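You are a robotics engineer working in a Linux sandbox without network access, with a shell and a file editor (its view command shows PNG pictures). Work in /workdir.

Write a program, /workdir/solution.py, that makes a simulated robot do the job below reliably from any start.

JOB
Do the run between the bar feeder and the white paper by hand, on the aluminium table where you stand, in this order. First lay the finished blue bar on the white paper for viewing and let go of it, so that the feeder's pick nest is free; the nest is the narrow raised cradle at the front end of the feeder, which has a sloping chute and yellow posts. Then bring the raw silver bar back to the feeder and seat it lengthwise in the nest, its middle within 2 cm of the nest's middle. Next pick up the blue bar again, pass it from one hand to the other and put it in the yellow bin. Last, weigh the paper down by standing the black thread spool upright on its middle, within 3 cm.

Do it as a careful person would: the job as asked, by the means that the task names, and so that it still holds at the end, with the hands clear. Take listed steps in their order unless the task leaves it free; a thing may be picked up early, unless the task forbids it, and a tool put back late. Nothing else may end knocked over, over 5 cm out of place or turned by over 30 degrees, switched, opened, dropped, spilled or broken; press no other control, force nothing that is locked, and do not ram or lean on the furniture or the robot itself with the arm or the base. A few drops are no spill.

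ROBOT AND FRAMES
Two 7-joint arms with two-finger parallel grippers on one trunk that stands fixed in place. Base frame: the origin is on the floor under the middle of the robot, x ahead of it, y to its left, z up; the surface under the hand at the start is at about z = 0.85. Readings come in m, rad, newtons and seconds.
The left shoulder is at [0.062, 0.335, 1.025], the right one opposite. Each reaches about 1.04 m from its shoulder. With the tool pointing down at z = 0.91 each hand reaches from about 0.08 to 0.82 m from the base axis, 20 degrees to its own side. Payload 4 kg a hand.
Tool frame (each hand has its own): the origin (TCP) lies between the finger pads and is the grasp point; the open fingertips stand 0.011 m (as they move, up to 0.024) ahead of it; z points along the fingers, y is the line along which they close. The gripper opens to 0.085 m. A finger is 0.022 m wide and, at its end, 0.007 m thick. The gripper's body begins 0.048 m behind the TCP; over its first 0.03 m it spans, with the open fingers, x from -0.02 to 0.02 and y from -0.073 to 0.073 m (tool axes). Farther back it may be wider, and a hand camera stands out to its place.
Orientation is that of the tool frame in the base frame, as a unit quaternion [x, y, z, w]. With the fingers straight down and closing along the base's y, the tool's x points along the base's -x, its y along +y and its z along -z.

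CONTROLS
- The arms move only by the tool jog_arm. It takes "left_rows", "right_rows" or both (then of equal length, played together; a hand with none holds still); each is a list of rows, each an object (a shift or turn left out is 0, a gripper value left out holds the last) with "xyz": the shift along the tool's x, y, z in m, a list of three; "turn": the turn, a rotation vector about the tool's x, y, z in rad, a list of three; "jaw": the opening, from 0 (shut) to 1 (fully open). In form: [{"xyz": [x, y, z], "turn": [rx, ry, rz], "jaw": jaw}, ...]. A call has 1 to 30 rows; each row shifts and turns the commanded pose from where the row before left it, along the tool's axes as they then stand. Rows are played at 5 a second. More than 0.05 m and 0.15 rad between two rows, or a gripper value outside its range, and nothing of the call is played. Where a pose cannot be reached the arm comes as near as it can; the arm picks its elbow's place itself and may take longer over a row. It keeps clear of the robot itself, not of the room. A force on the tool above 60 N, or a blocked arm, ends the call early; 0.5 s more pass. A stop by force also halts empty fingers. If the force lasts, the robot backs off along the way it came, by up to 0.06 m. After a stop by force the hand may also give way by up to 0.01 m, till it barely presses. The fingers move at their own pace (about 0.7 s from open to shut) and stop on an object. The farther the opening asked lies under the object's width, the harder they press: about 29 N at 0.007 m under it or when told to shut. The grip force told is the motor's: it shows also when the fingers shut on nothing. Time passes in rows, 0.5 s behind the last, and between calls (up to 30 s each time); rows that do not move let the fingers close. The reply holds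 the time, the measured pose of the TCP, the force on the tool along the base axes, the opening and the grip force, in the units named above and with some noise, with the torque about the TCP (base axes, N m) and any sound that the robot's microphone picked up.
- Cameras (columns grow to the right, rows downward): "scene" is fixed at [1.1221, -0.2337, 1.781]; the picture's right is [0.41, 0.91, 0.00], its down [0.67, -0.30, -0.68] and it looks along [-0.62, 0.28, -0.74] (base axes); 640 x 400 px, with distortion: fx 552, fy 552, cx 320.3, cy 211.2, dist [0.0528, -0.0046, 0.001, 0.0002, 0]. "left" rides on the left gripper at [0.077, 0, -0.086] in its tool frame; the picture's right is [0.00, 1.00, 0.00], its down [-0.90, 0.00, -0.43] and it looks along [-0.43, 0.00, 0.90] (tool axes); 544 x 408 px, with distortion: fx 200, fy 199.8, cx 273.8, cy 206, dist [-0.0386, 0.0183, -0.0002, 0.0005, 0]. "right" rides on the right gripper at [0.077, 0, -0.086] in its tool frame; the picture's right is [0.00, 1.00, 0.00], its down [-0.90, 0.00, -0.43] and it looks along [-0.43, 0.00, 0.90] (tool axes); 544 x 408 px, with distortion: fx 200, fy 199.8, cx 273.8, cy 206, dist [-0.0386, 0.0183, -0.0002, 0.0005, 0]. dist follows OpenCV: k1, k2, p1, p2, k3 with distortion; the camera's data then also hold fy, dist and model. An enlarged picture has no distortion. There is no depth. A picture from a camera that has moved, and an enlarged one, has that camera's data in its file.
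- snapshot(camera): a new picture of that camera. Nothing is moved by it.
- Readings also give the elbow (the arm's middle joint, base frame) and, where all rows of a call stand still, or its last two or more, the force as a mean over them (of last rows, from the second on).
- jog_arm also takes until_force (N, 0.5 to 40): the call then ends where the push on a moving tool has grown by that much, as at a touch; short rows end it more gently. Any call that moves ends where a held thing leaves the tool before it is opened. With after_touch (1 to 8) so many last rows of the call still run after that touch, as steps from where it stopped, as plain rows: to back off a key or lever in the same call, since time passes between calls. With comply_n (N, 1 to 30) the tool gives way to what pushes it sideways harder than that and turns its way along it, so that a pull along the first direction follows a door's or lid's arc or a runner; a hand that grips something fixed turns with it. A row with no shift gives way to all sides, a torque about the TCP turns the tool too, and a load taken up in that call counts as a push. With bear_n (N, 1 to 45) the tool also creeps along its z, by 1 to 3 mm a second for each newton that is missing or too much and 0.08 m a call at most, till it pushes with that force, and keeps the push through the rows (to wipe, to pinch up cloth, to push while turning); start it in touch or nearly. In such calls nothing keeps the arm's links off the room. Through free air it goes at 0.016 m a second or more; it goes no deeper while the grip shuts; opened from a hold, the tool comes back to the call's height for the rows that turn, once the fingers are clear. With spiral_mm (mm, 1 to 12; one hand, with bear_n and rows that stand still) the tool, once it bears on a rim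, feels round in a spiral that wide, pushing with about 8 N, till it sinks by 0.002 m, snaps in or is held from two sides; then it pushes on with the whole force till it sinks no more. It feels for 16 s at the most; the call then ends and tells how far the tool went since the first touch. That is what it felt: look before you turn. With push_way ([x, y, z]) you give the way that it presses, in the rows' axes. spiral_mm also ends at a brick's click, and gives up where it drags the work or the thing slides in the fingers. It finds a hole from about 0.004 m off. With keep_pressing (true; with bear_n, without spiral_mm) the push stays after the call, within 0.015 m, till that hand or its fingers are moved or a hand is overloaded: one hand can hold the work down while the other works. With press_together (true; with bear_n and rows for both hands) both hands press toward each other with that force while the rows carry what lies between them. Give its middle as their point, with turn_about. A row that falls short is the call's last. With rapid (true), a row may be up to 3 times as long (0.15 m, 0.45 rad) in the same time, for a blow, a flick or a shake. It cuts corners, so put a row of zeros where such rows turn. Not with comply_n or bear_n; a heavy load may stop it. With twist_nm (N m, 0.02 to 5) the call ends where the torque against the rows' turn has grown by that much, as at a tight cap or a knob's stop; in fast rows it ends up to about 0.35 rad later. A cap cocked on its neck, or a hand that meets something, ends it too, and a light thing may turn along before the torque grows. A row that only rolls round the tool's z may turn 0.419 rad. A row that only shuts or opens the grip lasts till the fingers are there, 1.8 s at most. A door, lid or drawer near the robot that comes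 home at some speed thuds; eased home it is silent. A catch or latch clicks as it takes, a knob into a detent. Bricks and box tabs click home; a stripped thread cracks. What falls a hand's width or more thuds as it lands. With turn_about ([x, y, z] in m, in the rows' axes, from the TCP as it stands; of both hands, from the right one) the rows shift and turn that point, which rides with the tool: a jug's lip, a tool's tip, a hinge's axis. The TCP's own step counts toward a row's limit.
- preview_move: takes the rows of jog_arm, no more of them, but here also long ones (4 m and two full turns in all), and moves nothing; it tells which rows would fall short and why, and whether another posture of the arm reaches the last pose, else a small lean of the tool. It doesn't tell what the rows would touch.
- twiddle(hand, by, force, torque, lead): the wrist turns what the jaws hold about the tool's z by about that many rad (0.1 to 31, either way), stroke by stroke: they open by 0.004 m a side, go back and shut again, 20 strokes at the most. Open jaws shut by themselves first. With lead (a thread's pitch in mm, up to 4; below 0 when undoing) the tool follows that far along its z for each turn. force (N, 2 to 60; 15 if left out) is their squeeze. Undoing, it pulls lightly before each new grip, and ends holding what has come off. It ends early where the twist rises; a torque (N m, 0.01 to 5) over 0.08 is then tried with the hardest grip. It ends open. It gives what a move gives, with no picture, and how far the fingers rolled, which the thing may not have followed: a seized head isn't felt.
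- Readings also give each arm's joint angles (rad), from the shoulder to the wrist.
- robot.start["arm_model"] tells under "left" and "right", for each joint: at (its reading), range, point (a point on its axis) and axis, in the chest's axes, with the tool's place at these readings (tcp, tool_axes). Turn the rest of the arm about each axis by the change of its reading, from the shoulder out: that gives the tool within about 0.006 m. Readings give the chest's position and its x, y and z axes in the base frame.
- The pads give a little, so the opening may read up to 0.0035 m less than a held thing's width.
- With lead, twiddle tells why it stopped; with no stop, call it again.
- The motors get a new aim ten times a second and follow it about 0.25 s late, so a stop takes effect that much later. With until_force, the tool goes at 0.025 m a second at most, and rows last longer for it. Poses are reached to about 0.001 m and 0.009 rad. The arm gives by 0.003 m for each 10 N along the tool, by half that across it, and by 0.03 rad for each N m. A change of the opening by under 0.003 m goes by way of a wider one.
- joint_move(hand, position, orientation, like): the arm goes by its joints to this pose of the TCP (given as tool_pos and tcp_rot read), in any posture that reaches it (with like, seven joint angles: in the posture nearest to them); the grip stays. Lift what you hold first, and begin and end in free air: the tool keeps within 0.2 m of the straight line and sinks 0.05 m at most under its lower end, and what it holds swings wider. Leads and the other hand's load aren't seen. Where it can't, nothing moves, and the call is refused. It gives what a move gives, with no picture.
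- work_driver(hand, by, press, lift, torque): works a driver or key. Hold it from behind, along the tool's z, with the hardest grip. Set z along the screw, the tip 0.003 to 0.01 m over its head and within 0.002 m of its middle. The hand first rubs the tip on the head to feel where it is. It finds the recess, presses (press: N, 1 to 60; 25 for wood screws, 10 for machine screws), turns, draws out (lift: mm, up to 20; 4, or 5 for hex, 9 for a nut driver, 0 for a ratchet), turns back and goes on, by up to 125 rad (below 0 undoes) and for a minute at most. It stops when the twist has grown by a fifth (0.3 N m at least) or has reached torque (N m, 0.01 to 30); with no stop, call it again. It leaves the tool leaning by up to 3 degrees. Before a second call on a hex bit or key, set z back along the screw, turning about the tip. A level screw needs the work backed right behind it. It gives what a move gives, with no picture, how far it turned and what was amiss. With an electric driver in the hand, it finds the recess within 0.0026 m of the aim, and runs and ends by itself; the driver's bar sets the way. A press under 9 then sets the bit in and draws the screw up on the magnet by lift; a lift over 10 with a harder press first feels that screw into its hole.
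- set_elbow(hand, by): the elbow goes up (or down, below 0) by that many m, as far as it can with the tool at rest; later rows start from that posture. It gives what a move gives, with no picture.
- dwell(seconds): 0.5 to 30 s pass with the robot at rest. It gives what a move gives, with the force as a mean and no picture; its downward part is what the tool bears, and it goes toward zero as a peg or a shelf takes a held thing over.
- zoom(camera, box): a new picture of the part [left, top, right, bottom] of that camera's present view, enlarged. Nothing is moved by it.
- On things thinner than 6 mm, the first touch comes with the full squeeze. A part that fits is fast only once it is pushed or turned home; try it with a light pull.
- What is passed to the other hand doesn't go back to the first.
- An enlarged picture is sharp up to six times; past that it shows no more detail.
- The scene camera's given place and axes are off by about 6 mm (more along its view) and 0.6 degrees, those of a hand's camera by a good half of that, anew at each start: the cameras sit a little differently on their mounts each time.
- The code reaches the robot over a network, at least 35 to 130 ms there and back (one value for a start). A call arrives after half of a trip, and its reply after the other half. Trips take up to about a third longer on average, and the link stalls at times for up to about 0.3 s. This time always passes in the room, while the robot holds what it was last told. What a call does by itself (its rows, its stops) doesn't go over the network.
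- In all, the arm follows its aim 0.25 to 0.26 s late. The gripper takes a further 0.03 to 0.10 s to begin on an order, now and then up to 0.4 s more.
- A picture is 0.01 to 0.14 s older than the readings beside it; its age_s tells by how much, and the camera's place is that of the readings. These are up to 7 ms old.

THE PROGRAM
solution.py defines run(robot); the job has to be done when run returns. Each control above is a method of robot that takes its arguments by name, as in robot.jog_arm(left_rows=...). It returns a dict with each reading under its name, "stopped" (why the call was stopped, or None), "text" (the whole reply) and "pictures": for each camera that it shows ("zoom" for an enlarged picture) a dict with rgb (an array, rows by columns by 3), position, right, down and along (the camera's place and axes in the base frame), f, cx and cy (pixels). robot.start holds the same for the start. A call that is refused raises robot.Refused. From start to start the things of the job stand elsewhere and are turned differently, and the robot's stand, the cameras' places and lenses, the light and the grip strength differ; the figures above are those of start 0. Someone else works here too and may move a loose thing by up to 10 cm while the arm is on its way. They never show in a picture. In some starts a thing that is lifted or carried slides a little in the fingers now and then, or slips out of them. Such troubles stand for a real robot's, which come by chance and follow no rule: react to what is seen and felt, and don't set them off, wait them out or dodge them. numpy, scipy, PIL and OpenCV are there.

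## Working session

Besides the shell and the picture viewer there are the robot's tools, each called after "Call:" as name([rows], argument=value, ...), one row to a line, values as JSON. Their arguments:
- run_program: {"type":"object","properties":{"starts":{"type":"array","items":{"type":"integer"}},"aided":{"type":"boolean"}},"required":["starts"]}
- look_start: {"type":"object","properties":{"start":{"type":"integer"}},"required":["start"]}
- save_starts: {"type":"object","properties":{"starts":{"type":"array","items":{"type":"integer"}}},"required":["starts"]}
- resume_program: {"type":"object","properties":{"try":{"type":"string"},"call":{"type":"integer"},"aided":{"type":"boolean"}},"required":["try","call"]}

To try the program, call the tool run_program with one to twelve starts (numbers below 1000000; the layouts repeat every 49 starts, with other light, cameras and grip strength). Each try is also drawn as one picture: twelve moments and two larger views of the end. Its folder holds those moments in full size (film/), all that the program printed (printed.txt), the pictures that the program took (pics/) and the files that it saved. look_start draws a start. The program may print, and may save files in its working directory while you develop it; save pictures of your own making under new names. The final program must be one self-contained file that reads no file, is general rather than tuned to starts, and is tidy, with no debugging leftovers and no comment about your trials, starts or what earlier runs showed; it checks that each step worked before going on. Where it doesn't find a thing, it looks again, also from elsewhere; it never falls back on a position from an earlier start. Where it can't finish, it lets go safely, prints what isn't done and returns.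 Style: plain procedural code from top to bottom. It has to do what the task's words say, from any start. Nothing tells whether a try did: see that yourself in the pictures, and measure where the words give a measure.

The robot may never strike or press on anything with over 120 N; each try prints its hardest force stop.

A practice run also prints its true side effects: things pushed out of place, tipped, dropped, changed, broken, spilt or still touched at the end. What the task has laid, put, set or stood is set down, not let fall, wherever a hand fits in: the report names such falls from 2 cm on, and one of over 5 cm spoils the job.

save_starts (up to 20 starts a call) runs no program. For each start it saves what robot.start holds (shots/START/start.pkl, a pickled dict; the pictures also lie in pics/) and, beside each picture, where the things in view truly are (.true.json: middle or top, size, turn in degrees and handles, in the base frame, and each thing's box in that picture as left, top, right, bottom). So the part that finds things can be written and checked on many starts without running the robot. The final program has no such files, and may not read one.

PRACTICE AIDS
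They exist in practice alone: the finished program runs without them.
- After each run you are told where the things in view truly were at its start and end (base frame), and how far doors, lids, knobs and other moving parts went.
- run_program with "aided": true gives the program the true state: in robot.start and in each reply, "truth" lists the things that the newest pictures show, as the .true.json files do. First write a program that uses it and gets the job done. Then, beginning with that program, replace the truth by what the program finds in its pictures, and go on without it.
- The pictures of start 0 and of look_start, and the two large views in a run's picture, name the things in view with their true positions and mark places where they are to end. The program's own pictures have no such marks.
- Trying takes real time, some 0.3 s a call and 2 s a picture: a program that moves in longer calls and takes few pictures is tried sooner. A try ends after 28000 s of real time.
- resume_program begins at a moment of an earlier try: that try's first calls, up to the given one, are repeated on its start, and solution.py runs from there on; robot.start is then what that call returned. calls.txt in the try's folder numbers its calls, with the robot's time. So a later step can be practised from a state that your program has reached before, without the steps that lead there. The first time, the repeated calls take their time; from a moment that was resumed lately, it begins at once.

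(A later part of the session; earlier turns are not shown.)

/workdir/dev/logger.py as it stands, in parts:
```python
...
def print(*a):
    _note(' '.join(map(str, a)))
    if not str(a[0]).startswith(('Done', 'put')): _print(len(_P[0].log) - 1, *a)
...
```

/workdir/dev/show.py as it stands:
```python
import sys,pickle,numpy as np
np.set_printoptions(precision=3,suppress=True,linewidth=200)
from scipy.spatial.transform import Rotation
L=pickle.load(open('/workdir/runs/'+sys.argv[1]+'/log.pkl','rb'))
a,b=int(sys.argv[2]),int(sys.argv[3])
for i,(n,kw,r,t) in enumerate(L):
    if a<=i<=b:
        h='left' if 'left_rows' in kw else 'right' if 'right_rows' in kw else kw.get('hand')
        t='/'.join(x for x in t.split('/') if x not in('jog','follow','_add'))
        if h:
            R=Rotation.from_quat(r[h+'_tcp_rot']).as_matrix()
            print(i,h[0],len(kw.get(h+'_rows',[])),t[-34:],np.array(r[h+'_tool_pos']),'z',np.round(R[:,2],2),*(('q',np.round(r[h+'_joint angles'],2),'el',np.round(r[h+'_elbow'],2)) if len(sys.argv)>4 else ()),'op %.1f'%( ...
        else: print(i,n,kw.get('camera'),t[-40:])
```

Call:
run_program(starts=[28,3,36,16,1,10,32,35])

```text
start 28: the program ran to its end; ended at 633 s after 233 calls; force stops 0; side effects: none; picture: runs/016_start28/film.png
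truly, at the start (base frame, m): finished anodised bar middle [0.839, 0.203, 0.862], turned -104.0 degrees; sheet of paper middle [0.668, -0.048, 0.85]; raw aluminium bar middle [0.352, 0.089, 0.862], turned -90.0 degrees; bar feeder middle [0.968, 0.382, 0.981], turned -90.0 degrees; done bin top [0.594, -0.347, 0.854], turned 109.0 degrees; thread spool middle [0.545, 0.283, 0.895], turned -32.0 degrees; part-used thread spool middle [0.42, 0.255, 0.895], turned -90.0 degrees
truly, at the end (base frame, m): finished anodised bar middle [0.598, -0.318, 0.866], turned -41.0 degrees; sheet of paper middle [0.666, -0.044, 0.85]; raw aluminium bar middle [0.765, 0.287, 0.926], turned -90.0 degrees; bar feeder middle [0.968, 0.382, 0.981], turned -90.0 degrees; done bin top [0.594, -0.347, 0.854], turned 109.0 degrees; thread spool middle [0.669, -0.045, 0.895], turned -151.0 degrees; part-used thread spool middle [0.42, 0.255, 0.895], turned -90.0 degrees; yellow parts bin middle [0.594, -0.347, 0.912], turned 109.0 degrees; computer plug middle [0.38, -0.7, 0.838], turned -90.0 degrees
truly, parts that move: feeder ram slides from 0 (shut) to 124 (open) mm: 0 at the start, 0 to 0 on the way, 0 at the end; main switch turns from 0 (shut) to 90 (open) degrees: 90 at the start, 90 to 90 on the way, 90 at the end
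76 Trouble: the raw bar slipped out of the left hand.
131 Trouble: the blue bar slipped out of the left hand.
174 Trouble: the blue bar slipped out of the right hand.
real 1546 s, calls 234, robot time 633

start 3: the program ran to its end; ended at 459 s after 172 calls; force stops 0; side effects: none; picture: runs/016_start3/film.png
truly, at the start (base frame, m): finished anodised bar middle [0.859, 0.141, 0.862], turned 77.0 degrees; sheet of paper middle [0.818, -0.148, 0.85]; raw aluminium bar middle [0.619, 0.085, 0.862], turned -90.0 degrees; bar feeder middle [1.118, 0.282, 0.981], turned -90.0 degrees; done bin top [0.862, -0.489, 0.854], turned 168.0 degrees; thread spool middle [0.589, 0.397, 0.895], turned 10.0 degrees; part-used thread spool middle [0.57, 0.162, 0.895], turned -90.0 degrees
truly, at the end (base frame, m): finished anodised bar middle [0.868, -0.49, 0.866], turned 89.0 degrees; sheet of paper middle [0.819, -0.147, 0.85]; raw aluminium bar middle [0.915, 0.187, 0.926], turned -90.0 degrees; bar feeder middle [1.118, 0.282, 0.981], turned -90.0 degrees; done bin top [0.862, -0.489, 0.854], turned 168.0 degrees; thread spool middle [0.819, -0.145, 0.895], turned -110.0 degrees; part-used thread spool middle [0.57, 0.162, 0.895], turned -90.0 degrees; main switch middle [0.37, 0.33, 0.748], turned to 90.0 degrees (shut 0.0, open 90.0)
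truly, parts that move: feeder ram slides from 0 (shut) to 124 (open) mm: 0 at the start, 0 to 0 on the way, 0 at the end; main switch turns from 0 (shut) to 90 (open) degrees: 90 at the start, 90 to 90 on the way, 90 at the end
real 1166 s, calls 173, robot time 458

start 36: the program ran to its end; ended at 472 s after 165 calls; force stops 0; side effects: none; picture: runs/016_start36/film.png
truly, at the start (base frame, m): finished anodised bar middle [0.649, 0.374, 0.862], turned -92.0 degrees; sheet of paper middle [0.568, 0.102, 0.85]; raw aluminium bar middle [0.378, 0.215, 0.862], turned -90.0 degrees; bar feeder middle [0.868, 0.532, 0.981], turned -90.0 degrees; done bin top [0.441, -0.214, 0.854], turned 57.0 degrees; thread spool middle [0.447, 0.446, 0.895], turned -27.0 degrees; part-used thread spool middle [0.296, 0.38, 0.895], turned -90.0 degrees; yellow parts bin middle [0.441, -0.214, 0.912], turned 57.0 degrees
truly, at the end (base frame, m): finished anodised bar middle [0.443, -0.213, 0.866], turned -23.0 degrees; sheet of paper middle [0.567, 0.102, 0.85]; raw aluminium bar middle [0.67, 0.437, 0.926], turned -90.0 degrees; bar feeder middle [0.868, 0.532, 0.981], turned -90.0 degrees; done bin top [0.441, -0.214, 0.854], turned 57.0 degrees; thread spool middle [0.568, 0.101, 0.895], turned -57.0 degrees; yellow parts bin middle [0.441, -0.214, 0.912], turned 57.0 degrees; part-used thread spool middle [0.296, 0.38, 0.895], turned -90.0 degrees; desk computer middle [0.673, -0.575, 1.074], turned -90.0 degrees; power lead middle [0.486, -0.551, 0.836]; computer plug middle [0.28, -0.55, 0.838], turned -90.0 degrees
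truly, parts that move: feeder ram slides from 0 (shut) to 124 (open) mm: 0 at the start, 0 to 0 on the way, 0 at the end
69 Trouble: the raw bar has been moved.
real 1192 s, calls 166, robot time 472

start 16: the program ran to its end; ended at 658 s after 237 calls; force stops 0; side effects: none; picture: runs/016_start16/film.png
truly, at the start (base frame, m): finished anodised bar middle [0.784, 0.306, 0.904], turned 178.0 degrees; sheet of paper middle [0.668, -0.098, 0.85]; raw aluminium bar middle [0.366, 0.065, 0.862], turned -90.0 degrees; bar feeder middle [0.968, 0.332, 0.981], turned -90.0 degrees; done bin top [0.703, -0.416, 0.854], turned -14.0 degrees; thread spool middle [0.442, 0.334, 0.895], turned 122.0 degrees; part-used thread spool middle [0.375, 0.18, 0.895], turned -90.0 degrees
truly, at the end (base frame, m): finished anodised bar middle [0.712, -0.417, 0.866], turned 126.0 degrees; sheet of paper middle [0.667, -0.096, 0.85]; raw aluminium bar middle [0.767, 0.237, 0.926], turned -90.0 degrees; bar feeder middle [0.968, 0.332, 0.981], turned -90.0 degrees; done bin top [0.703, -0.416, 0.854], turned -14.0 degrees; thread spool middle [0.664, -0.095, 0.895], turned -178.0 degrees; part-used thread spool middle [0.375, 0.18, 0.895], turned -90.0 degrees; yellow parts bin middle [0.703, -0.416, 0.912], turned -14.0 degrees
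truly, parts that move: feeder ram slides from 0 (shut) to 124 (open) mm: 0 at the start, 0 to 0 on the way, 0 at the end; main switch turns from 0 (shut) to 90 (open) degrees: 90 at the start, 90 to 90 on the way, 90 at the end; escape key slides from 0 (shut) to 3 (open) mm: -0 at the start, -0 to -0 on the way, -0 at the end; f-one key slides from 0 (shut) to 3 (open) mm: -0 at the start, -0 to -0 on the way, -0 at the end
51 Trouble: the blue bar slipped out of the left hand.
112 Trouble: the blue bar slipped out of the left hand.
162 Trouble: the blue bar slipped out of the right hand.
179 Trouble: the blue bar slipped out of the right hand.
real 1576 s, calls 238, robot time 658

start 1: the program ran to its end; ended at 523 s after 198 calls; force stops 0; side effects: none; picture: runs/016_start1/film.png
truly, at the start (base frame, m): finished anodised bar middle [0.86, 0.033, 0.862], turned 115.0 degrees; sheet of paper middle [0.818, -0.148, 0.85]; raw aluminium bar middle [0.579, 0.006, 0.862], turned -90.0 degrees; bar feeder middle [1.118, 0.282, 0.981], turned -90.0 degrees; done bin top [0.579, -0.519, 0.854], turned -96.0 degrees; thread spool middle [0.589, 0.393, 0.895], turned -69.0 degrees; part-used thread spool middle [0.539, 0.13, 0.895], turned -90.0 degrees
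truly, at the end (base frame, m): finished anodised bar middle [0.578, -0.512, 0.866], turned -136.0 degrees; sheet of paper middle [0.805, -0.148, 0.85]; raw aluminium bar middle [0.916, 0.187, 0.926], turned -90.0 degrees; bar feeder middle [1.118, 0.282, 0.981], turned -90.0 degrees; done bin top [0.579, -0.519, 0.854], turned -96.0 degrees; thread spool middle [0.805, -0.149, 0.895], turned -112.0 degrees; yellow parts bin middle [0.579, -0.519, 0.912], turned -96.0 degrees; part-used thread spool middle [0.539, 0.13, 0.895], turned -90.0 degrees; main switch middle [0.37, 0.33, 0.748], turned to 90.0 degrees (shut 0.0, open 90.0)
truly, parts that move: feeder ram slides from 0 (shut) to 124 (open) mm: 0 at the start, 0 to 0 on the way, 0 at the end; main switch turns from 0 (shut) to 90 (open) degrees: 90 at the start, 90 to 90 on the way, 90 at the end
95 Trouble: the blue bar has slid in the fingers.
137 Trouble: the black spool slipped out of the left hand.
161 Trouble: the black spool slipped out of the left hand.
real 1295 s, calls 199, robot time 523

start 10: the program ran to its end; ended at 859 s after 340 calls; force stops 0; side effects: none; picture: runs/016_start10/film.png
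truly, at the start (base frame, m): finished anodised bar middle [0.955, 0.134, 0.862], turned -95.0 degrees; sheet of paper middle [0.818, -0.148, 0.85]; raw aluminium bar middle [0.64, 0.04, 0.862], turned -90.0 degrees; bar feeder middle [1.118, 0.282, 0.981], turned -90.0 degrees; done bin top [0.581, -0.222, 0.854], turned 83.0 degrees; thread spool middle [0.738, 0.339, 0.895], turned 126.0 degrees; part-used thread spool middle [0.488, 0.13, 0.895], turned -90.0 degrees; yellow parts bin middle [0.581, -0.222, 0.912], turned 83.0 degrees
truly, at the end (base frame, m): finished anodised bar middle [0.58, -0.227, 0.866], turned -120.0 degrees; sheet of paper middle [0.816, -0.122, 0.85]; raw aluminium bar middle [0.914, 0.187, 0.926], turned -90.0 degrees; bar feeder middle [1.118, 0.282, 0.981], turned -90.0 degrees; done bin top [0.581, -0.222, 0.854], turned 83.0 degrees; thread spool middle [0.806, -0.123, 0.895], turned 37.0 degrees; part-used thread spool middle [0.488, 0.13, 0.895], turned -90.0 degrees; yellow parts bin middle [0.581, -0.222, 0.912], turned 83.0 degrees; main switch middle [0.37, 0.33, 0.748], turned to 90.0 degrees (shut 0.0, open 90.0)
truly, parts that move: feeder ram slides from 0 (shut) to 124 (open) mm: 0 at the start, 0 to 0 on the way, 0 at the end; main switch turns from 0 (shut) to 90 (open) degrees: 90 at the start, 90 to 90 on the way, 90 at the end
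90 Trouble: the blue bar slipped out of the left hand.
110 Trouble: the blue bar slipped out of the left hand.
127 Trouble: the blue bar slipped out of the left hand.
185 Trouble: the black spool slipped out of the left hand.
209 Trouble: the black spool slipped out of the left hand.
234 Trouble: the black spool slipped out of the left hand.
281 Trouble: the black spool slipped out of the left hand.
304 Trouble: the black spool slipped out of the left hand.
real 2034 s, calls 341, robot time 859

start 32: the program ran to its end; ended at 477 s after 169 calls; force stops 0; side effects: none; picture: runs/016_start32/film.png
truly, at the start (base frame, m): finished anodised bar middle [0.794, 0.251, 0.935], turned -162.0 degrees; sheet of paper middle [0.668, -0.098, 0.85]; raw aluminium bar middle [0.407, 0.044, 0.862], turned -90.0 degrees; bar feeder middle [0.968, 0.332, 0.981], turned -90.0 degrees; done bin top [0.68, -0.447, 0.854], turned -121.0 degrees; thread spool middle [0.564, 0.25, 0.895], turned 145.0 degrees; part-used thread spool middle [0.383, 0.18, 0.895], turned -90.0 degrees
truly, at the end (base frame, m): finished anodised bar middle [0.685, -0.436, 0.866], turned -135.0 degrees; sheet of paper middle [0.665, -0.098, 0.85]; raw aluminium bar middle [0.765, 0.237, 0.926], turned -90.0 degrees; bar feeder middle [0.968, 0.332, 0.981], turned -90.0 degrees; done bin top [0.68, -0.447, 0.854], turned -121.0 degrees; thread spool middle [0.673, -0.087, 0.895], turned 135.0 degrees; part-used thread spool middle [0.383, 0.18, 0.895], turned -90.0 degrees; yellow parts bin middle [0.68, -0.447, 0.912], turned -121.0 degrees
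truly, parts that move: feeder ram slides from 0 (shut) to 124 (open) mm: 0 at the start, 0 to 0 on the way, 0 at the end
134 Trouble: the black spool has been moved.
real 1191 s, calls 170, robot time 476

start 35: the program ran to its end; ended at 398 s after 145 calls; force stops 0; side effects: none; picture: runs/016_start35/film.png
truly, at the start (base frame, m): finished anodised bar middle [0.824, 0.183, 0.862], turned -92.0 degrees; sheet of paper middle [0.718, -0.098, 0.85]; raw aluminium bar middle [0.54, 0.027, 0.862], turned -90.0 degrees; bar feeder middle [1.018, 0.332, 0.981], turned -90.0 degrees; done bin top [0.612, -0.486, 0.854], turned -169.0 degrees; thread spool middle [0.577, 0.224, 0.895], turned 40.0 degrees; part-used thread spool middle [0.424, 0.18, 0.895], turned -90.0 degrees
truly, at the end (base frame, m): finished anodised bar middle [0.61, -0.482, 0.866], turned -101.0 degrees; sheet of paper middle [0.718, -0.098, 0.85]; raw aluminium bar middle [0.817, 0.237, 0.926], turned -90.0 degrees; bar feeder middle [1.018, 0.332, 0.981], turned -90.0 degrees; done bin top [0.612, -0.486, 0.854], turned -169.0 degrees; thread spool middle [0.717, -0.099, 0.895], turned -80.0 degrees; part-used thread spool middle [0.424, 0.18, 0.895], turned -90.0 degrees; yellow parts bin middle [0.612, -0.486, 0.912], turned -169.0 degrees
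truly, parts that move: feeder ram slides from 0 (shut) to 124 (open) mm: 0 at the start, 0 to 0 on the way, 0 at the end
real 1032 s, calls 146, robot time 398
```

```bash
cd /workdir && sed -n '/^1[6-9][0-9] \|^[23][0-9][0-9] /p' runs/016_start10/events.txt | cut -c1-200; python3 dev/show.py 016_start10 172 240 | cut -c1-170
```

```text
164 STOP row 8 (right hand) touch
164 put blue bar bin True 0.9 [0.2, -0.1, -1.1]
167 measure blue bar x1 [ 0.579 -0.226  0.866] sc 0.63
168 Done: pass the blue bar to the other hand and put it in the bin.
172 measure paper x2 [ 0.81  -0.126  0.85 ] sc 0.66
176 measure black spool x2 [0.738 0.339 0.895] sc 0.66
176 pick black spool by left for paper: p-45 a9.9 h8.1 op 85 in [0. 0. 1.] out [0. 0. 1.]
179 measure black spool x1 [0.738 0.339 0.895] sc 0.66
184 STOP row 9 (left hand): the held thing left the tool
185 Trouble: the black spool slipped out of the left hand.
189 measure paper x2 [ 0.81  -0.126  0.85 ] sc 0.69
193 measure black spool x2 None sc 0.69
199 measure black spool x2 [0.738 0.284 0.895] sc 0.69
199 pick black spool by left for paper: p-45 a9.9 h8.1 op 85 in [0. 0. 1.] out [0. 0. 1.]
202 measure black spool x1 [0.738 0.284 0.895] sc 0.69
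208 STOP row 14 (left hand): the held thing left the tool
209 Trouble: the black spool slipped out of the left hand.
213 measure paper x2 [ 0.81  -0.126  0.85 ] sc 0.67
217 measure black spool x2 None sc 0.67
223 measure black spool x2 [0.738 0.157 0.895] sc 0.67
223 pick black spool by left for paper: p-45 a9.9 h8.1 op 85 in [0. 0. 1.] out [0. 0. 1.]
226 measure black spool x1 [0.738 0.156 0.895] sc 0.67
234 Trouble: the black spool slipped out of the left hand.
238 measure paper x2 [ 0.812 -0.125  0.85 ] sc 0.49
242 measure black spool x2 [ 0.796 -0.103  0.895] sc 0.49
242 pick black spool by left for paper: p-45 a9.9 h8.1 op 85 in [0. 0. 1.] out [0. 0. 1.]
246 measure black spool x1 [ 0.796 -0.103  0.895] sc 0.49
255 STOP row 17 (left hand) touch
255 put black spool paper True 18.0 [-0.6, 0.5, 0.1]
260 measure paper x2 [ 0.809 -0.123  0.85 ] sc 0.65
265 STOP row 17 (left hand) touch
265 put black spool paper True 18.1 [0.1, 0.2, 0.6]
270 measure paper x2 [ 0.808 -0.122  0.85 ] sc 0.69
276 STOP row 16 (left hand) touch
276 put black spool paper True 18.5 [0.1, -0.5, 0.4]
280 STOP row 7 (left hand): the held thing left the tool
281 Trouble: the black spool slipped out of the left hand.
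285 measure paper x2 [ 0.809 -0.121  0.85 ] sc 0.68
289 measure black spool x2 [0.655 0.033 0.886] sc 0.68
293 measure black spool x2 [0.647 0.031 0.895] sc 0.68
293 pick black spool by left for paper: p-45 a9.9 h8.1 op 85 in [0. 0. 1.] out [0. 0. 1.]
297 measure black spool x1 [0.647 0.031 0.895] sc 0.68
303 STOP row 16 (left hand): the held thing left the tool
304 Trouble: the black spool slipped out of the left hand.
308 measure paper x2 [ 0.817 -0.122  0.85 ] sc 0.48
312 measure black spool x2 None sc 0.48
318 measure black spool x2 [ 0.767 -0.069  0.895] sc 0.48
318 pick black spool by left for paper: p-45 a9.9 h8.1 op 85 in [0. 0. 1.] out [0. 0. 1.]
322 measure black spool x1 [ 0.767 -0.07   0.895] sc 0.48
332 STOP row 8 (left hand) touch
332 put black spool paper True 0.7 [0.0, -0.1, 0.3]
335 measure black spool x1 [ 0.806 -0.123  0.895] sc 0.48
339 measure paper x2 [ 0.817 -0.121  0.85 ] sc 0.66
339 Done: stand the black spool on the paper.
172 zoom left per/bring/locate/look_closely/close_view
173 l 20 ng/pick/locate/look_closely/travel [0.615 0.347 1.056] z [ 0.34 -0.   -0.94] op 52.8 F [-0. -1.  1.] 
174 zoom left ring/pick/locate/look_closely/close_view
175 l 9 ng/pick/locate/look_closely/travel [0.672 0.223 1.045] z [ 0.25  0.44 -0.86] op 52.8 F [0. 1. 0.] 
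176 zoom left ring/pick/locate/look_closely/close_view
177 l 2 ol_on_paper/bring/pick/set_opening [0.672 0.223 1.045] z [ 0.25  0.44 -0.86] op 84.9 F [-0.  0.  0.] 
178 l 11 d_spool_on_paper/bring/pick/travel [0.739 0.338 0.989] z [ 0.18  0.68 -0.71] op 84.9 F [1. 0. 0.] 
179 zoom left ol_on_paper/bring/pick/glance/close_view
180 l 2 d_spool_on_paper/bring/pick/travel [0.739 0.339 0.988] z [ 0.18  0.68 -0.71] op 84.9 F [ 1. -1.  1.] 
181 l 21 ol_on_paper/bring/pick/creep/creep [0.739 0.339 0.914] z [ 0.19  0.68 -0.71] op 84.9 F [ 1. -0. -1.] 
182 l 2 per/bring/pick/squeeze/set_opening [0.738 0.339 0.914] z [ 0.18  0.69 -0.7 ] op 69.3 F [-2. -0. -0.] 
183 l 13 ol_on_paper/bring/pick/creep/creep [0.738 0.339 0.97 ] z [ 0.19  0.68 -0.71] op 69.3 F [-1.  0. -2.] 
184 l 27 nd_spool_on_paper/bring/put/travel [0.759 0.208 0.968] z [ 0.33  0.42 -0.84] op 53.1 F [-0.  0. -1.] STOP
185 l 2 paper/bring/put/travel/set_opening [0.759 0.209 0.969] z [ 0.33  0.43 -0.84] op 85.3 F [0. 1. 0.] 
186 l 25 r/bring/locate/look_closely/travel [ 0.753 -0.044  1.086] z [ 0.43 -0.26 -0.87] op 85.3 F [ 0. -0. -0.] 
187 zoom left per/bring/locate/look_closely/close_view
188 l 10 r/bring/locate/look_closely/travel [ 0.598 -0.122  1.027] z [ 0.64 -0.02 -0.76] op 85.3 F [-0. -0.  0.] 
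189 zoom left per/bring/locate/look_closely/close_view
190 l 22 ng/pick/locate/look_closely/travel [0.615 0.258 1.042] z [ 0.38 -0.32 -0.87] op 85.3 F [0. 0. 0.] 
191 zoom left ring/pick/locate/look_closely/close_view
192 l 11 ng/pick/locate/look_closely/travel [0.681 0.128 1.058] z [ 0.33  0.38 -0.87] op 85.3 F [-0. -0. -1.] 
193 zoom left ring/pick/locate/look_closely/close_view
194 snapshot scene ing/pick/locate/places_to_look/wide_view
195 snapshot left ing/pick/locate/places_to_look/wide_view
196 l 11 ng/pick/locate/look_closely/travel [0.599 0.302 1.055] z [ 0.42 -0.28 -0.87] op 85.3 F [0. 0. 0.] 
197 zoom left ring/pick/locate/look_closely/close_view
198 l 10 ng/pick/locate/look_closely/travel [0.661 0.201 1.058] z [ 0.29  0.41 -0.87] op 85.3 F [-0. -0. -0.] 
199 zoom left ring/pick/locate/look_closely/close_view
200 l 2 ol_on_paper/bring/pick/set_opening [0.662 0.201 1.058] z [ 0.28  0.41 -0.87] op 85.3 F [ 0. -0.  0.] 
201 l 15 d_spool_on_paper/bring/pick/travel [0.738 0.284 0.988] z [ 0.19  0.68 -0.71] op 85.3 F [-0. -0.  0.] 
202 zoom left ol_on_paper/bring/pick/glance/close_view
203 l 2 d_spool_on_paper/bring/pick/travel [0.738 0.284 0.989] z [ 0.18  0.69 -0.71] op 85.3 F [0. 0. 0.] 
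204 l 2 d_spool_on_paper/bring/pick/travel [0.739 0.283 0.988] z [ 0.18  0.68 -0.71] op 85.3 F [ 0. -0. -0.] 
205 l 21 ol_on_paper/bring/pick/creep/creep [0.738 0.283 0.913] z [ 0.19  0.68 -0.71] op 85.3 F [ 0.  0. -0.] 
206 l 2 per/bring/pick/squeeze/set_opening [0.739 0.283 0.914] z [ 0.19  0.68 -0.71] op 69.3 F [-0.  0.  1.] 
207 l 14 ol_on_paper/bring/pick/creep/creep [0.739 0.283 0.969] z [ 0.18  0.68 -0.71] op 69.3 F [-0.  0. -2.] 
208 l 27 nd_spool_on_paper/bring/put/travel [0.771 0.093 0.968] z [ 0.42  0.23 -0.88] op 53.1 F [ 0. -0.  0.] STOP
209 l 2 paper/bring/put/travel/set_opening [0.771 0.094 0.968] z [ 0.42  0.23 -0.88] op 85.2 F [-0.  0.  1.] 
210 l 15 r/bring/locate/look_closely/travel [ 0.752 -0.046  1.085] z [ 0.42 -0.26 -0.87] op 85.2 F [-1.  0.  0.] 
211 zoom left per/bring/locate/look_closely/close_view
212 l 10 r/bring/locate/look_closely/travel [ 0.599 -0.123  1.027] z [ 0.65 -0.02 -0.76] op 85.2 F [0. 0. 0.] 
213 zoom left per/bring/locate/look_closely/close_view
214 l 9 ng/pick/locate/look_closely/travel [0.632 0.132 1.046] z [ 0.47 -0.16 -0.87] op 85.2 F [-0.  1. -0.] 
215 zoom left ring/pick/locate/look_closely/close_view
216 l 9 ng/pick/locate/look_closely/travel [0.642 0.025 1.045] z [ 0.38  0.33 -0.86] op 85.2 F [ 0. -1.  0.] 
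217 zoom left ring/pick/locate/look_closely/close_view
218 snapshot scene ing/pick/locate/places_to_look/wide_view
219 snapshot left ing/pick/locate/places_to_look/wide_view
220 l 9 ng/pick/locate/look_closely/travel [0.607 0.197 1.046] z [ 0.48 -0.13 -0.87] op 85.2 F [-0. -1.  0.] 
221 zoom left ring/pick/locate/look_closely/close_view
222 l 9 ng/pick/locate/look_closely/travel [0.669 0.085 1.058] z [ 0.35  0.35 -0.87] op 85.2 F [ 0. -0.  1.] 
223 zoom left ring/pick/locate/look_closely/close_view
224 l 2 ol_on_paper/bring/pick/set_opening [0.669 0.085 1.058] z [ 0.35  0.35 -0.87] op 85.2 F [ 1. -1. -0.] 
225 l 14 d_spool_on_paper/bring/pick/travel [0.738 0.157 0.988] z [ 0.35  0.61 -0.71] op 85.2 F [-0. -0.  0.] 
226 zoom left ol_on_paper/bring/pick/glance/close_view
227 l 2 d_spool_on_paper/bring/pick/travel [0.738 0.156 0.989] z [ 0.35  0.62 -0.7 ] op 85.2 F [-0.  0.  0.] 
228 l 2 d_spool_on_paper/bring/pick/travel [0.737 0.155 0.988] z [ 0.36  0.61 -0.71] op 85.2 F [-0.  0.  0.] 
229 l 2 d_spool_on_paper/bring/pick/travel [0.738 0.157 0.987] z [ 0.35  0.62 -0.71] op 85.2 F [-0. -0. -0.] 
230 l 21 ol_on_paper/bring/pick/creep/creep [0.738 0.156 0.913] z [ 0.36  0.61 -0.71] op 85.2 F [-0.  1. -1.] 
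231 l 2 per/bring/pick/squeeze/set_opening [0.738 0.156 0.913] z [ 0.36  0.61 -0.71] op 70.2 F [ 0. -0.  0.] 
232 l 14 ol_on_paper/bring/pick/creep/creep [0.739 0.157 0.968] z [ 0.36  0.61 -0.71] op 70.2 F [ 1. -0. -2.] 
233 l 30 nd_spool_on_paper/bring/put/travel [ 0.804 -0.114  0.969] z [ 0.48 -0.49 -0.73] op 53.1 F [-0.  0.  0.] 
234 l 2 paper/bring/put/travel/set_opening [ 0.804 -0.114  0.969] z [ 0.48 -0.49 -0.73] op 85.3 F [0. 1. 0.] 
235 l 7 r/bring/locate/look_closely/travel [ 0.749 -0.044  1.085] z [ 0.43 -0.26 -0.86] op 85.3 F [ 0.  1. -1.] 
236 zoom left per/bring/locate/look_closely/close_view
237 l 10 r/bring/locate/look_closely/travel [ 0.572 -0.172  1.002] z [ 0.68  0.36 -0.64] op 85.3 F [0. 0. 0.] 
238 zoom left per/bring/locate/look_closely/close_view
239 l 13 ng/pick/locate/look_closely/travel [ 0.677 -0.032  1.04 ] z [ 0.42 -0.26 -0.87] op 85.3 F [ 1. -1.  0.] 
240 zoom left ring/pick/locate/look_closely/close_view
```

View /workdir/runs/016_start10/film.png

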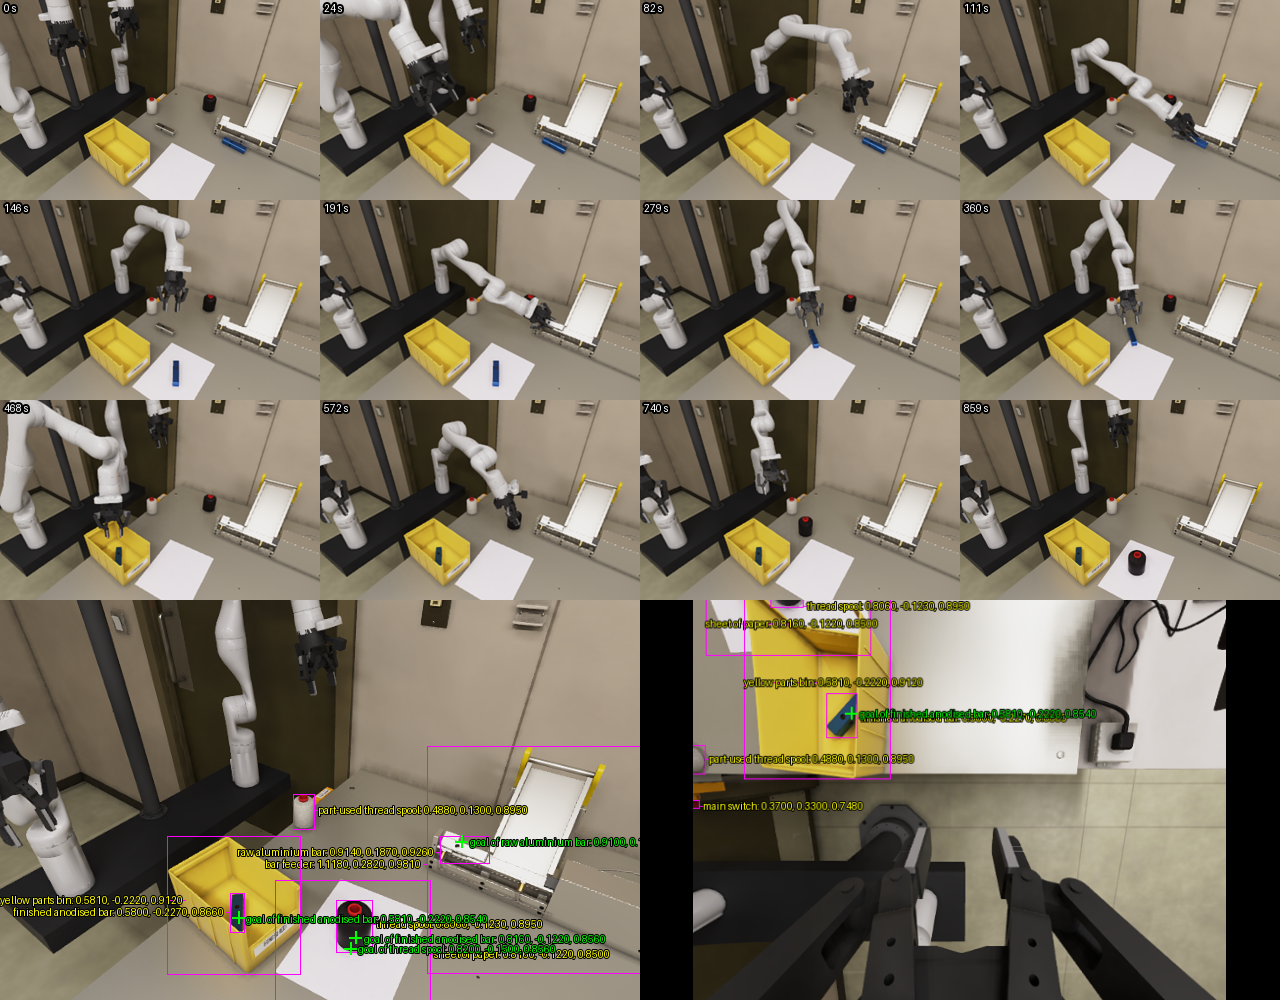

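```bash
cd /workdir && sed -n '/^[0-9][0-9] \|^1[0-5][0-9] /p' runs/016_start10/events.txt | cut -c1-160 | tail -52; python3 dev/show.py 016_start10 82 135 | grep -v zoom | cut -c1-150;  python3 dev/show.py 016_start10 243 282 | grep -v zoom | cut -c1-150
```

```text
24 measure feeder x2 [0.911 0.187 0.926] sc 0.44
28 measure raw bar x2 [0.64  0.04  0.862] sc 0.61
28 Done: find the things on the table.
32 measure paper x2 [ 0.818 -0.147  0.85 ] sc 0.71
38 measure blue bar x3 [0.955 0.134 0.862] sc 0.72
38 pick blue bar by left for paper: p-53 a0.0 h14.8 op 52 in [0. 0. 1.] out [0. 0. 1.]
41 measure blue bar x1 [0.955 0.134 0.862] sc 0.63
47 in hand blue bar [0.956 0.129 0.897] sc 0.56 moved [ 2. -6.] -2 deg
50 in hand blue bar [ 0.819 -0.147  0.908] sc 0.60 moved [0. 0.] 1 deg
54 STOP row 10 (left hand) touch
54 put blue bar paper True -0.5 [0.8, -0.6, 0.4]
57 measure blue bar x1 [ 0.818 -0.147  0.862] sc 0.60
61 measure paper x2 [ 0.818 -0.148  0.85 ] sc 0.67
61 Done: lay the blue bar on the paper.
61 pick raw bar by left for nest: p-45 a0.0 h8.8 op 52 in [0. 0. 1.] out [0. 0. 1.]
65 measure raw bar x1 [0.64  0.04  0.862] sc 0.54
70 in hand raw bar [0.639 0.04  0.909] sc 0.45 moved [-2.  2.] -0 deg
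72 in hand raw bar [0.914 0.161 0.962] sc 0.53 moved [ 0. -0.] 1 deg
75 STOP row 8 (left hand) touch
75 put raw bar nest True 0.7 [-0.7, 0.4, -1.8]
78 measure raw bar x1 [0.914 0.187 0.926] sc 0.47
78 Done: seat the raw bar in the nest.
78 pick blue bar by left for other hand: p-45 a-32.0 h6.8 op 52 in [0. 0. 1.] out [0. 0. 1.]
81 measure blue bar x1 [ 0.818 -0.147  0.862] sc 0.57
87 in hand blue bar [ 0.818 -0.148  0.909] sc 0.67 moved [1. 1.] 1 deg
88 in hand blue bar [ 0.818 -0.148  0.909] sc 0.66 moved [-0. -0.] 0 deg
88 handover p-15 a8.0 h4.5
89 STOP row 16 (left hand): the held thing left the tool
90 Trouble: the blue bar slipped out of the left hand.
96 measure blue bar x3 [0.707 0.01  0.862] sc 0.35
102 measure blue bar x3 [0.707 0.01  0.862] sc 0.62
102 pick blue bar by left for other hand: p-38 a-32.0 h6.6 op 52 in [0. 0. 1.] out [0. 0. 1.]
105 measure blue bar x1 [0.707 0.01  0.862] sc 0.64
110 Trouble: the blue bar slipped out of the left hand.
116 measure blue bar x3 [0.709 0.008 0.862] sc 0.67
116 pick blue bar by left for other hand: p-38 a-32.0 h6.6 op 52 in [0. 0. 1.] out [0. 0. 1.]
119 measure blue bar x1 [0.709 0.007 0.862] sc 0.65
124 in hand blue bar [0.704 0.012 0.878] sc 0.59 moved [ -7. -28.] 17 deg
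125 in hand blue bar [0.704 0.012 0.878] sc 0.60 moved [ 0. -1.] -0 deg
125 handover p7 a0.0 h3.4
126 STOP row 4 (left hand): the held thing left the tool
127 Trouble: the blue bar slipped out of the left hand.
133 measure blue bar x3 [0.694 0.019 0.862] sc 0.61
133 pick blue bar by left for other hand: p-38 a-32.0 h6.6 op 52 in [0. 0. 1.] out [0. 0. 1.]
136 measure blue bar x1 [0.694 0.018 0.862] sc 0.65
141 in hand blue bar [0.695 0.017 0.908] sc 0.64 moved [1. 0.] 0 deg
142 in hand blue bar [0.695 0.017 0.908] sc 0.64 moved [-0. -0.] 0 deg
142 handover p-15 a8.0 h4.5
144 set_elbow [0.2657, 0.3867, 1.3841]
149 in hand blue bar [0.571 0.025 0.938] sc 0.52 moved [ 0. -0.] 0 deg
158 in hand blue bar [ 0.578 -0.225  1.003] sc 0.55 moved [-2.  1.] 1 deg
159 measure bin x1 [ 0.579 -0.223  0.85 ] sc 0.53
82 l 2 _blue_bar_to_bin/bring/pick/travel [ 0.796 -0.111  0.929] z [ 0.37 -0.6  -0.71] op 52.1 F [-1.  0. -0.] 
83 l 2 _blue_bar_to_bin/bring/pick/travel [ 0.797 -0.111  0.929] z [ 0.36 -0.61 -0.71] op 52.1 F [-0.  1. -0.] 
84 l 15 _bar_to_bin/bring/pick/creep/creep [ 0.796 -0.11   0.879] z [ 0.36 -0.61 -0.71] op 52.1 F [-1. -0. -0.] 
85 l 2 bin/bring/pick/squeeze/set_opening [ 0.796 -0.11   0.879] z [ 0.36 -0.61 -0.71] op 24.5 F [ 0.  0. -0.] 
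86 l 12 _bar_to_bin/bring/pick/creep/creep [ 0.796 -0.111  0.924] z [ 0.36 -0.61 -0.71] op 24.5 F [ 0.  0. -2.] 
89 l 30 s_blue_bar_to_bin/pass_over/travel [0.635 0.121 0.971] z [ 0.33 -0.19 -0.93] op 0.0 F [-0.  1. -0.] STOP
90 l 2 o_bin/pass_over/travel/set_opening [0.635 0.12  0.97 ] z [ 0.33 -0.19 -0.93] op 40.1 F [-1.  0. -0.] 
91 l 6 ng/pick/locate/look_closely/travel [0.605 0.159 1.032] z [ 0.11 -0.13 -0.98] op 40.1 F [ 0. -1.  1.] 
93 l 12 ng/pick/locate/look_closely/travel [0.55  0.166 0.996] z [ 0.47 -0.17 -0.87] op 40.1 F [ 2. -1.  1.] 
95 l 15 ng/pick/locate/look_closely/travel [0.582 0.072 1.02 ] z [ 0.27  0.22 -0.94] op 40.1 F [-0. -1.  1.] 
97 l 6 ng/pick/locate/look_closely/travel [0.637 0.035 1.035] z [ 0.09 -0.14 -0.99] op 40.1 F [ 0. -0.  0.] 
99 l 8 ng/pick/locate/look_closely/travel [0.541 0.011 0.98 ] z [ 0.5   0.02 -0.87] op 40.1 F [-0.  0. -1.] 
101 l 8 ng/pick/locate/look_closely/travel [ 0.629 -0.022  1.02 ] z [ 0.28  0.19 -0.94] op 40.1 F [ 2. -1.  0.] 
103 l 2 _bar_to_bin/bring/pick/set_opening [ 0.629 -0.022  1.02 ] z [ 0.29  0.18 -0.94] op 51.9 F [0. 1. 0.] 
104 l 12 _blue_bar_to_bin/bring/pick/travel [0.677 0.037 0.93 ] z [ 0.45 -0.41 -0.79] op 51.9 F [-1. -0.  0.] 
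106 l 2 _blue_bar_to_bin/bring/pick/travel [0.677 0.037 0.93 ] z [ 0.45 -0.41 -0.79] op 51.9 F [-0.  1. -0.] 
107 l 15 _bar_to_bin/bring/pick/creep/creep [0.677 0.038 0.879] z [ 0.45 -0.41 -0.79] op 51.9 F [ 0. -1.  0.] 
108 l 2 bin/bring/pick/squeeze/set_opening [0.677 0.038 0.88 ] z [ 0.45 -0.41 -0.79] op 24.7 F [-0. -1. -1.] 
109 l 12 _bar_to_bin/bring/pick/creep/creep [0.678 0.035 0.925] z [ 0.45 -0.41 -0.79] op 0.1 F [-0. -0. -0.] 
110 l 2 bring/pick/creep/creep/set_opening [0.678 0.035 0.925] z [ 0.45 -0.41 -0.79] op 39.9 F [0. 0. 0.] 
111 l 8 ng/pick/locate/look_closely/travel [0.649 0.065 1.033] z [ 0.1  -0.14 -0.98] op 39.9 F [-1. -0.  1.] 
113 l 8 ng/pick/locate/look_closely/travel [0.55  0.043 0.984] z [ 0.5   0.03 -0.87] op 39.9 F [ 0. -1. -1.] 
115 l 6 ng/pick/locate/look_closely/travel [ 0.627 -0.023  1.021] z [ 0.28  0.19 -0.94] op 39.9 F [-1.  1.  0.] 
117 l 2 _bar_to_bin/bring/pick/set_opening [ 0.627 -0.023  1.022] z [ 0.28  0.19 -0.94] op 52.0 F [-0. -1. -1.] 
118 l 12 _blue_bar_to_bin/bring/pick/travel [0.679 0.035 0.93 ] z [ 0.45 -0.41 -0.79] op 52.0 F [ 0. -0.  1.] 
120 l 2 _blue_bar_to_bin/bring/pick/travel [0.679 0.035 0.93 ] z [ 0.45 -0.41 -0.79] op 52.0 F [-1.  0.  0.] 
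121 l 15 _bar_to_bin/bring/pick/creep/creep [0.679 0.034 0.881] z [ 0.44 -0.42 -0.79] op 52.0 F [-1.  0. -0.] 
122 l 2 bin/bring/pick/squeeze/set_opening [0.679 0.034 0.881] z [ 0.44 -0.42 -0.79] op 24.7 F [ 0. -0. -0.] 
123 l 11 _bar_to_bin/bring/pick/creep/creep [0.679 0.035 0.924] z [ 0.44 -0.41 -0.79] op 24.7 F [-0. -0. -2.] 
126 l 13 s_blue_bar_to_bin/pass_over/travel [0.681 0.036 0.982] z [ 0.46 -0.42 -0.78] op 0.1 F [0. 0. 4.] STOP
127 l 2 o_bin/pass_over/travel/set_opening [0.679 0.036 0.975] z [ 0.45 -0.42 -0.79] op 39.7 F [-0.  1.  0.] 
128 l 8 ng/pick/locate/look_closely/travel [0.647 0.069 1.032] z [ 0.09 -0.15 -0.98] op 39.7 F [1. 0. 1.] 
130 l 8 ng/pick/locate/look_closely/travel [0.548 0.045 0.985] z [ 0.5   0.03 -0.86] op 39.7 F [-0. -1.  0.] 
132 l 6 ng/pick/locate/look_closely/travel [ 0.627 -0.016  1.019] z [ 0.28  0.19 -0.94] op 39.7 F [ 0.  0. -0.] 
134 l 2 _bar_to_bin/bring/pick/set_opening [ 0.627 -0.016  1.019] z [ 0.28  0.19 -0.94] op 52.0 F [0. 1. 0.] 
135 l 12 _blue_bar_to_bin/bring/pick/travel [0.665 0.045 0.93 ] z [ 0.44 -0.42 -0.79] op 52.0 F [-0. -1. -0.] 
243 l 2 ol_on_paper/bring/pick/set_opening [ 0.692 -0.082  1.057] z [ 0.5  -0.01 -0.86] op 85.3 F [ 0. -1. -1.] 
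244 l 8 d_spool_on_paper/bring/pick/travel [ 0.795 -0.104  0.987] z [ 0.71  0.   -0.71] op 85.3 F [0. 1. 1.] 
245 l 2 d_spool_on_paper/bring/pick/travel [ 0.796 -0.102  0.989] z [ 0.7  -0.   -0.71] op 85.3 F [ 0.  0. -0.] 
247 l 2 d_spool_on_paper/bring/pick/travel [ 0.795 -0.103  0.988] z [ 0.71  0.   -0.7 ] op 85.3 F [1. 0. 0.] 
248 l 2 d_spool_on_paper/bring/pick/travel [ 0.796 -0.103  0.989] z [ 0.71 -0.   -0.7 ] op 85.3 F [ 1. -1.  0.] 
249 l 2 d_spool_on_paper/bring/pick/travel [ 0.795 -0.103  0.987] z [ 0.7   0.   -0.71] op 85.3 F [-0.  1. -0.] 
250 l 21 ol_on_paper/bring/pick/creep/creep [ 0.795 -0.102  0.914] z [ 0.71  0.   -0.71] op 85.3 F [0. 0. 1.] 
251 l 2 per/bring/pick/squeeze/set_opening [ 0.795 -0.102  0.914] z [ 0.71  0.   -0.71] op 69.6 F [ 0. -1. -1.] 
252 l 14 ol_on_paper/bring/pick/creep/creep [ 0.795 -0.103  0.968] z [ 0.71  0.   -0.71] op 69.2 F [ 0.  0. -2.] 
253 l 14 nd_spool_on_paper/bring/put/travel [ 0.812 -0.125  0.969] z [ 0.51 -0.49 -0.71] op 69.2 F [ 0.  0. -1.] 
254 l 2 nd_spool_on_paper/bring/put/travel [ 0.812 -0.125  0.969] z [ 0.51 -0.49 -0.71] op 69.2 F [ 0. -0. -2.] 
255 l 20 ool_on_paper/bring/put/creep/creep [ 0.811 -0.124  0.931] z [ 0.51 -0.49 -0.7 ] op 69.2 F [-1.  0.  0.] STOP
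256 l 10 per/bring/put/withdraw/creep/creep [ 0.812 -0.125  0.97 ] z [ 0.51 -0.49 -0.71] op 69.2 F [ 0.  0. -1.] 
257 l 7 ing/put/locate/look_closely/travel [0.7   0.005 1.065] z [ 0.23 -0.44 -0.87] op 69.2 F [ 0.  0. -2.] 
259 l 8 ing/put/locate/look_closely/travel [ 0.59  -0.088  1.036] z [ 0.5  -0.01 -0.86] op 69.2 F [-0. -1. -2.] 
261 l 10 nd_spool_on_paper/bring/put/travel [ 0.809 -0.122  0.969] z [ 0.67 -0.22 -0.71] op 69.2 F [ 0. -0. -1.] 
262 l 2 nd_spool_on_paper/bring/put/travel [ 0.809 -0.124  0.969] z [ 0.68 -0.21 -0.7 ] op 69.2 F [ 0.  0. -1.] 
263 l 2 nd_spool_on_paper/bring/put/travel [ 0.809 -0.124  0.968] z [ 0.67 -0.21 -0.71] op 69.2 F [ 0. -0. -1.] 
264 l 2 nd_spool_on_paper/bring/put/travel [ 0.809 -0.124  0.97 ] z [ 0.67 -0.22 -0.71] op 69.2 F [ 0.  0. -1.] 
265 l 20 ool_on_paper/bring/put/creep/creep [ 0.811 -0.125  0.931] z [ 0.68 -0.22 -0.7 ] op 69.2 F [0. 0. 1.] STOP
266 l 10 per/bring/put/withdraw/creep/creep [ 0.808 -0.122  0.969] z [ 0.67 -0.2  -0.71] op 69.2 F [-1.  0. -1.] 
267 l 7 ing/put/locate/look_closely/travel [ 0.646 -0.088  1.066] z [ 0.5  -0.02 -0.87] op 68.2 F [-0.  1. -2.] 
269 l 4 ing/put/locate/look_closely/travel [ 0.584 -0.087  1.035] z [ 0.5  -0.01 -0.87] op 68.2 F [ 0.  0. -2.] 
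271 l 13 nd_spool_on_paper/bring/put/travel [ 0.809 -0.121  0.967] z [ 0.49 -0.51 -0.71] op 68.2 F [-0.  0. -2.] 
272 l 2 nd_spool_on_paper/bring/put/travel [ 0.808 -0.122  0.969] z [ 0.48 -0.52 -0.71] op 68.2 F [-0. -0. -1.] 
273 l 2 nd_spool_on_paper/bring/put/travel [ 0.809 -0.121  0.97 ] z [ 0.49 -0.51 -0.71] op 68.2 F [-0.  1. -2.] 
274 l 2 nd_spool_on_paper/bring/put/travel [ 0.808 -0.122  0.968] z [ 0.49 -0.51 -0.71] op 68.2 F [-0. -0. -2.] 
275 l 2 nd_spool_on_paper/bring/put/travel [ 0.808 -0.122  0.969] z [ 0.48 -0.51 -0.71] op 68.2 F [ 0. -1. -1.] 
276 l 19 ool_on_paper/bring/put/creep/creep [ 0.809 -0.122  0.931] z [ 0.49 -0.51 -0.71] op 68.2 F [ 0. -0.  0.] STOP
277 l 10 per/bring/put/withdraw/creep/creep [ 0.808 -0.12   0.968] z [ 0.49 -0.51 -0.71] op 68.2 F [-0.  0. -2.] 
278 l 8 ing/put/locate/look_closely/travel [0.697 0.009 1.065] z [ 0.24 -0.45 -0.86] op 68.2 F [ 0. -0. -1.] 
280 l 8 ing/put/locate/look_closely/travel [ 0.605 -0.07   1.042] z [ 0.45 -0.11 -0.89] op 53.3 F [-4. -2. -1.] STOP
281 l 2 te/look_closely/travel/set_opening [ 0.602 -0.073  1.041] z [ 0.45 -0.11 -0.89] op 85.4 F [ 1. -0. -1.] 
282 l 6 r/bring/locate/look_closely/travel [ 0.752 -0.031  1.088] z [ 0.43 -0.26 -0.87] op 85.4 F [ 1. -0.  0.] 
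```

```bash
cd /workdir && cat > dev/t_paper.py <<'EOF'
import glob,re,numpy as np
for f in sorted(glob.glob('/workdir/runs/*/events.txt')):
    t=open(f).read()
    p=[]
    for m in re.finditer(r'(\d+) measure paper x\d (err )?\[([^\]]*)\]',t):
        p.append((int(m[1]),np.array(m[3].split(),float)[:2]*(1 if m[2] else 1000),bool(m[2])))
    if len(p)>1 and not p[0][2]:
        print(f.split('/')[-2],'slips',t.count('slipped'),[ (i,int(np.linalg.norm(v-p[0][1]))) for i,v,_ in p[1:]])
EOF
python3 dev/t_paper.py; ls runs/016_start10; head -c 600 runs/016_start10/printed.txt
```

```text
011_start28 slips 4 [(44, 0), (68, 1), (214, 4), (343, 436), (368, 437)]
011_start29 slips 0 [(77, 1), (139, 2), (163, 3)]
011_start3 slips 0 [(62, 1), (228, 2), (252, 3)]
011_start30 slips 2 [(58, 1), (158, 1), (184, 2)]
011_start31 slips 1 [(50, 1), (77, 1), (143, 1), (167, 1)]
011_start33 slips 0 [(59, 1), (120, 1), (142, 1)]
011_start34 slips 0 [(60, 1), (127, 1), (153, 0)]
011_start36 slips 4 [(110, 0), (146, 0), (287, 5), (312, 8)]
011_start37 slips 0 [(59, 1), (120, 1), (143, 1)]
011_start38 slips 1 [(77, 0), (154, 0), (163, 1), (191, 2)]
011_start39 slips 3 [(60, 1), (200, 1), (220, 20), (249, 16)]
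011_start5 slips 3 [(58, 1), (212, 10), (233, 11)]
016_start1 slips 2 [(62, 1), (123, 0), (141, 0), (165, 14), (197, 13)]
016_start10 slips 8 [(61, 1), (172, 22), (189, 22), (213, 22), (238, 22), (260, 25), (270, 26), (285, 27), (308, 25), (339, 26)]
016_start16 slips 4 [(55, 4), (83, 3), (211, 4), (236, 5)]
016_start28 slips 3 [(63, 1), (207, 5), (232, 5)]
016_start3 slips 0 [(65, 2), (145, 1), (171, 2)]
016_start32 slips 0 [(69, 0), (127, 0), (138, 1), (168, 2)]
016_start35 slips 0 [(64, 1), (121, 1), (144, 1)]
016_start36 slips 0 [(66, 0), (137, 1), (164, 1)]
calls.txt
events.txt
film
film.png
log.pkl
pics
printed.txt
solution.py
90 Trouble: the blue bar slipped out of the left hand.
110 Trouble: the blue bar slipped out of the left hand.
127 Trouble: the blue bar slipped out of the left hand.
185 Trouble: the black spool slipped out of the left hand.
209 Trouble: the black spool slipped out of the left hand.
234 Trouble: the black spool slipped out of the left hand.
281 Trouble: the black spool slipped out of the left hand.
304 Trouble: the black spool slipped out of the left hand.
real 2034 s, calls 341, robot time 859
```

```bash
cd /workdir && tail -40 runs/014_start30/solution.py | cut -c1-220; echo ----; tail -30 runs/015_start38/solution.py | cut -c1-220; cat dev/t_hand.py; sed -n 165,172p runs/016_start10/calls.txt | cut -c1-200
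```

```text
def run(robot):
    robot.dwell(seconds=3)
----
def run(robot):
    robot.dwell(seconds=3)
import sys; sys.path.insert(0,'dev')
from data import *
S=module('a_base.py','b_fit.py','c_plan.py','d_act.py')
def world_at(L,i):
    w=dict(L[i][2]['state']); w['robot']=types.SimpleNamespace(start=L[0][2])
    j=i
    while 'left_tool_pos' not in L[j][2]: j-=1
    w['reply']=L[j][2]; return w
if __name__=='__main__':
    L=read_log(sys.argv[1]); ims=[]
    for i in eval(sys.argv[2]):
        n,kw,r,t=L[i]; w=world_at(L,i); h=kw['camera']
        v=S.make_view(w,h,r['pictures']['zoom']); name=w['held'][h][0]; g=S.held_pose(w,h)
        p=S.measure_in_hand(w,name,v,g)
        im=v['rgb'].copy(); im[v['free']==0]=im[v['free']==0]*0.6+np.array([60,0,0])
        draw_solids(S,im,v,S.solids_of(name,g),(255,255,0)); draw_solids(S,im,v,S.solids_of(name,p))
        ims.append(im)
    n=len(ims); ims+= [ims[0]*0]*(-n%3)
    save(np.vstack([np.hstack(ims[k:k+3]) for k in range(0,len(ims),3)]))
165 461.0 s jog_arm
166 467.5 s jog_arm
167 467.7 s zoom
168 472.5 s jog_arm
169 478.1 s jog_arm
170 478.1 s zoom
171 481.3 s jog_arm
172 481.3 s zoom
```

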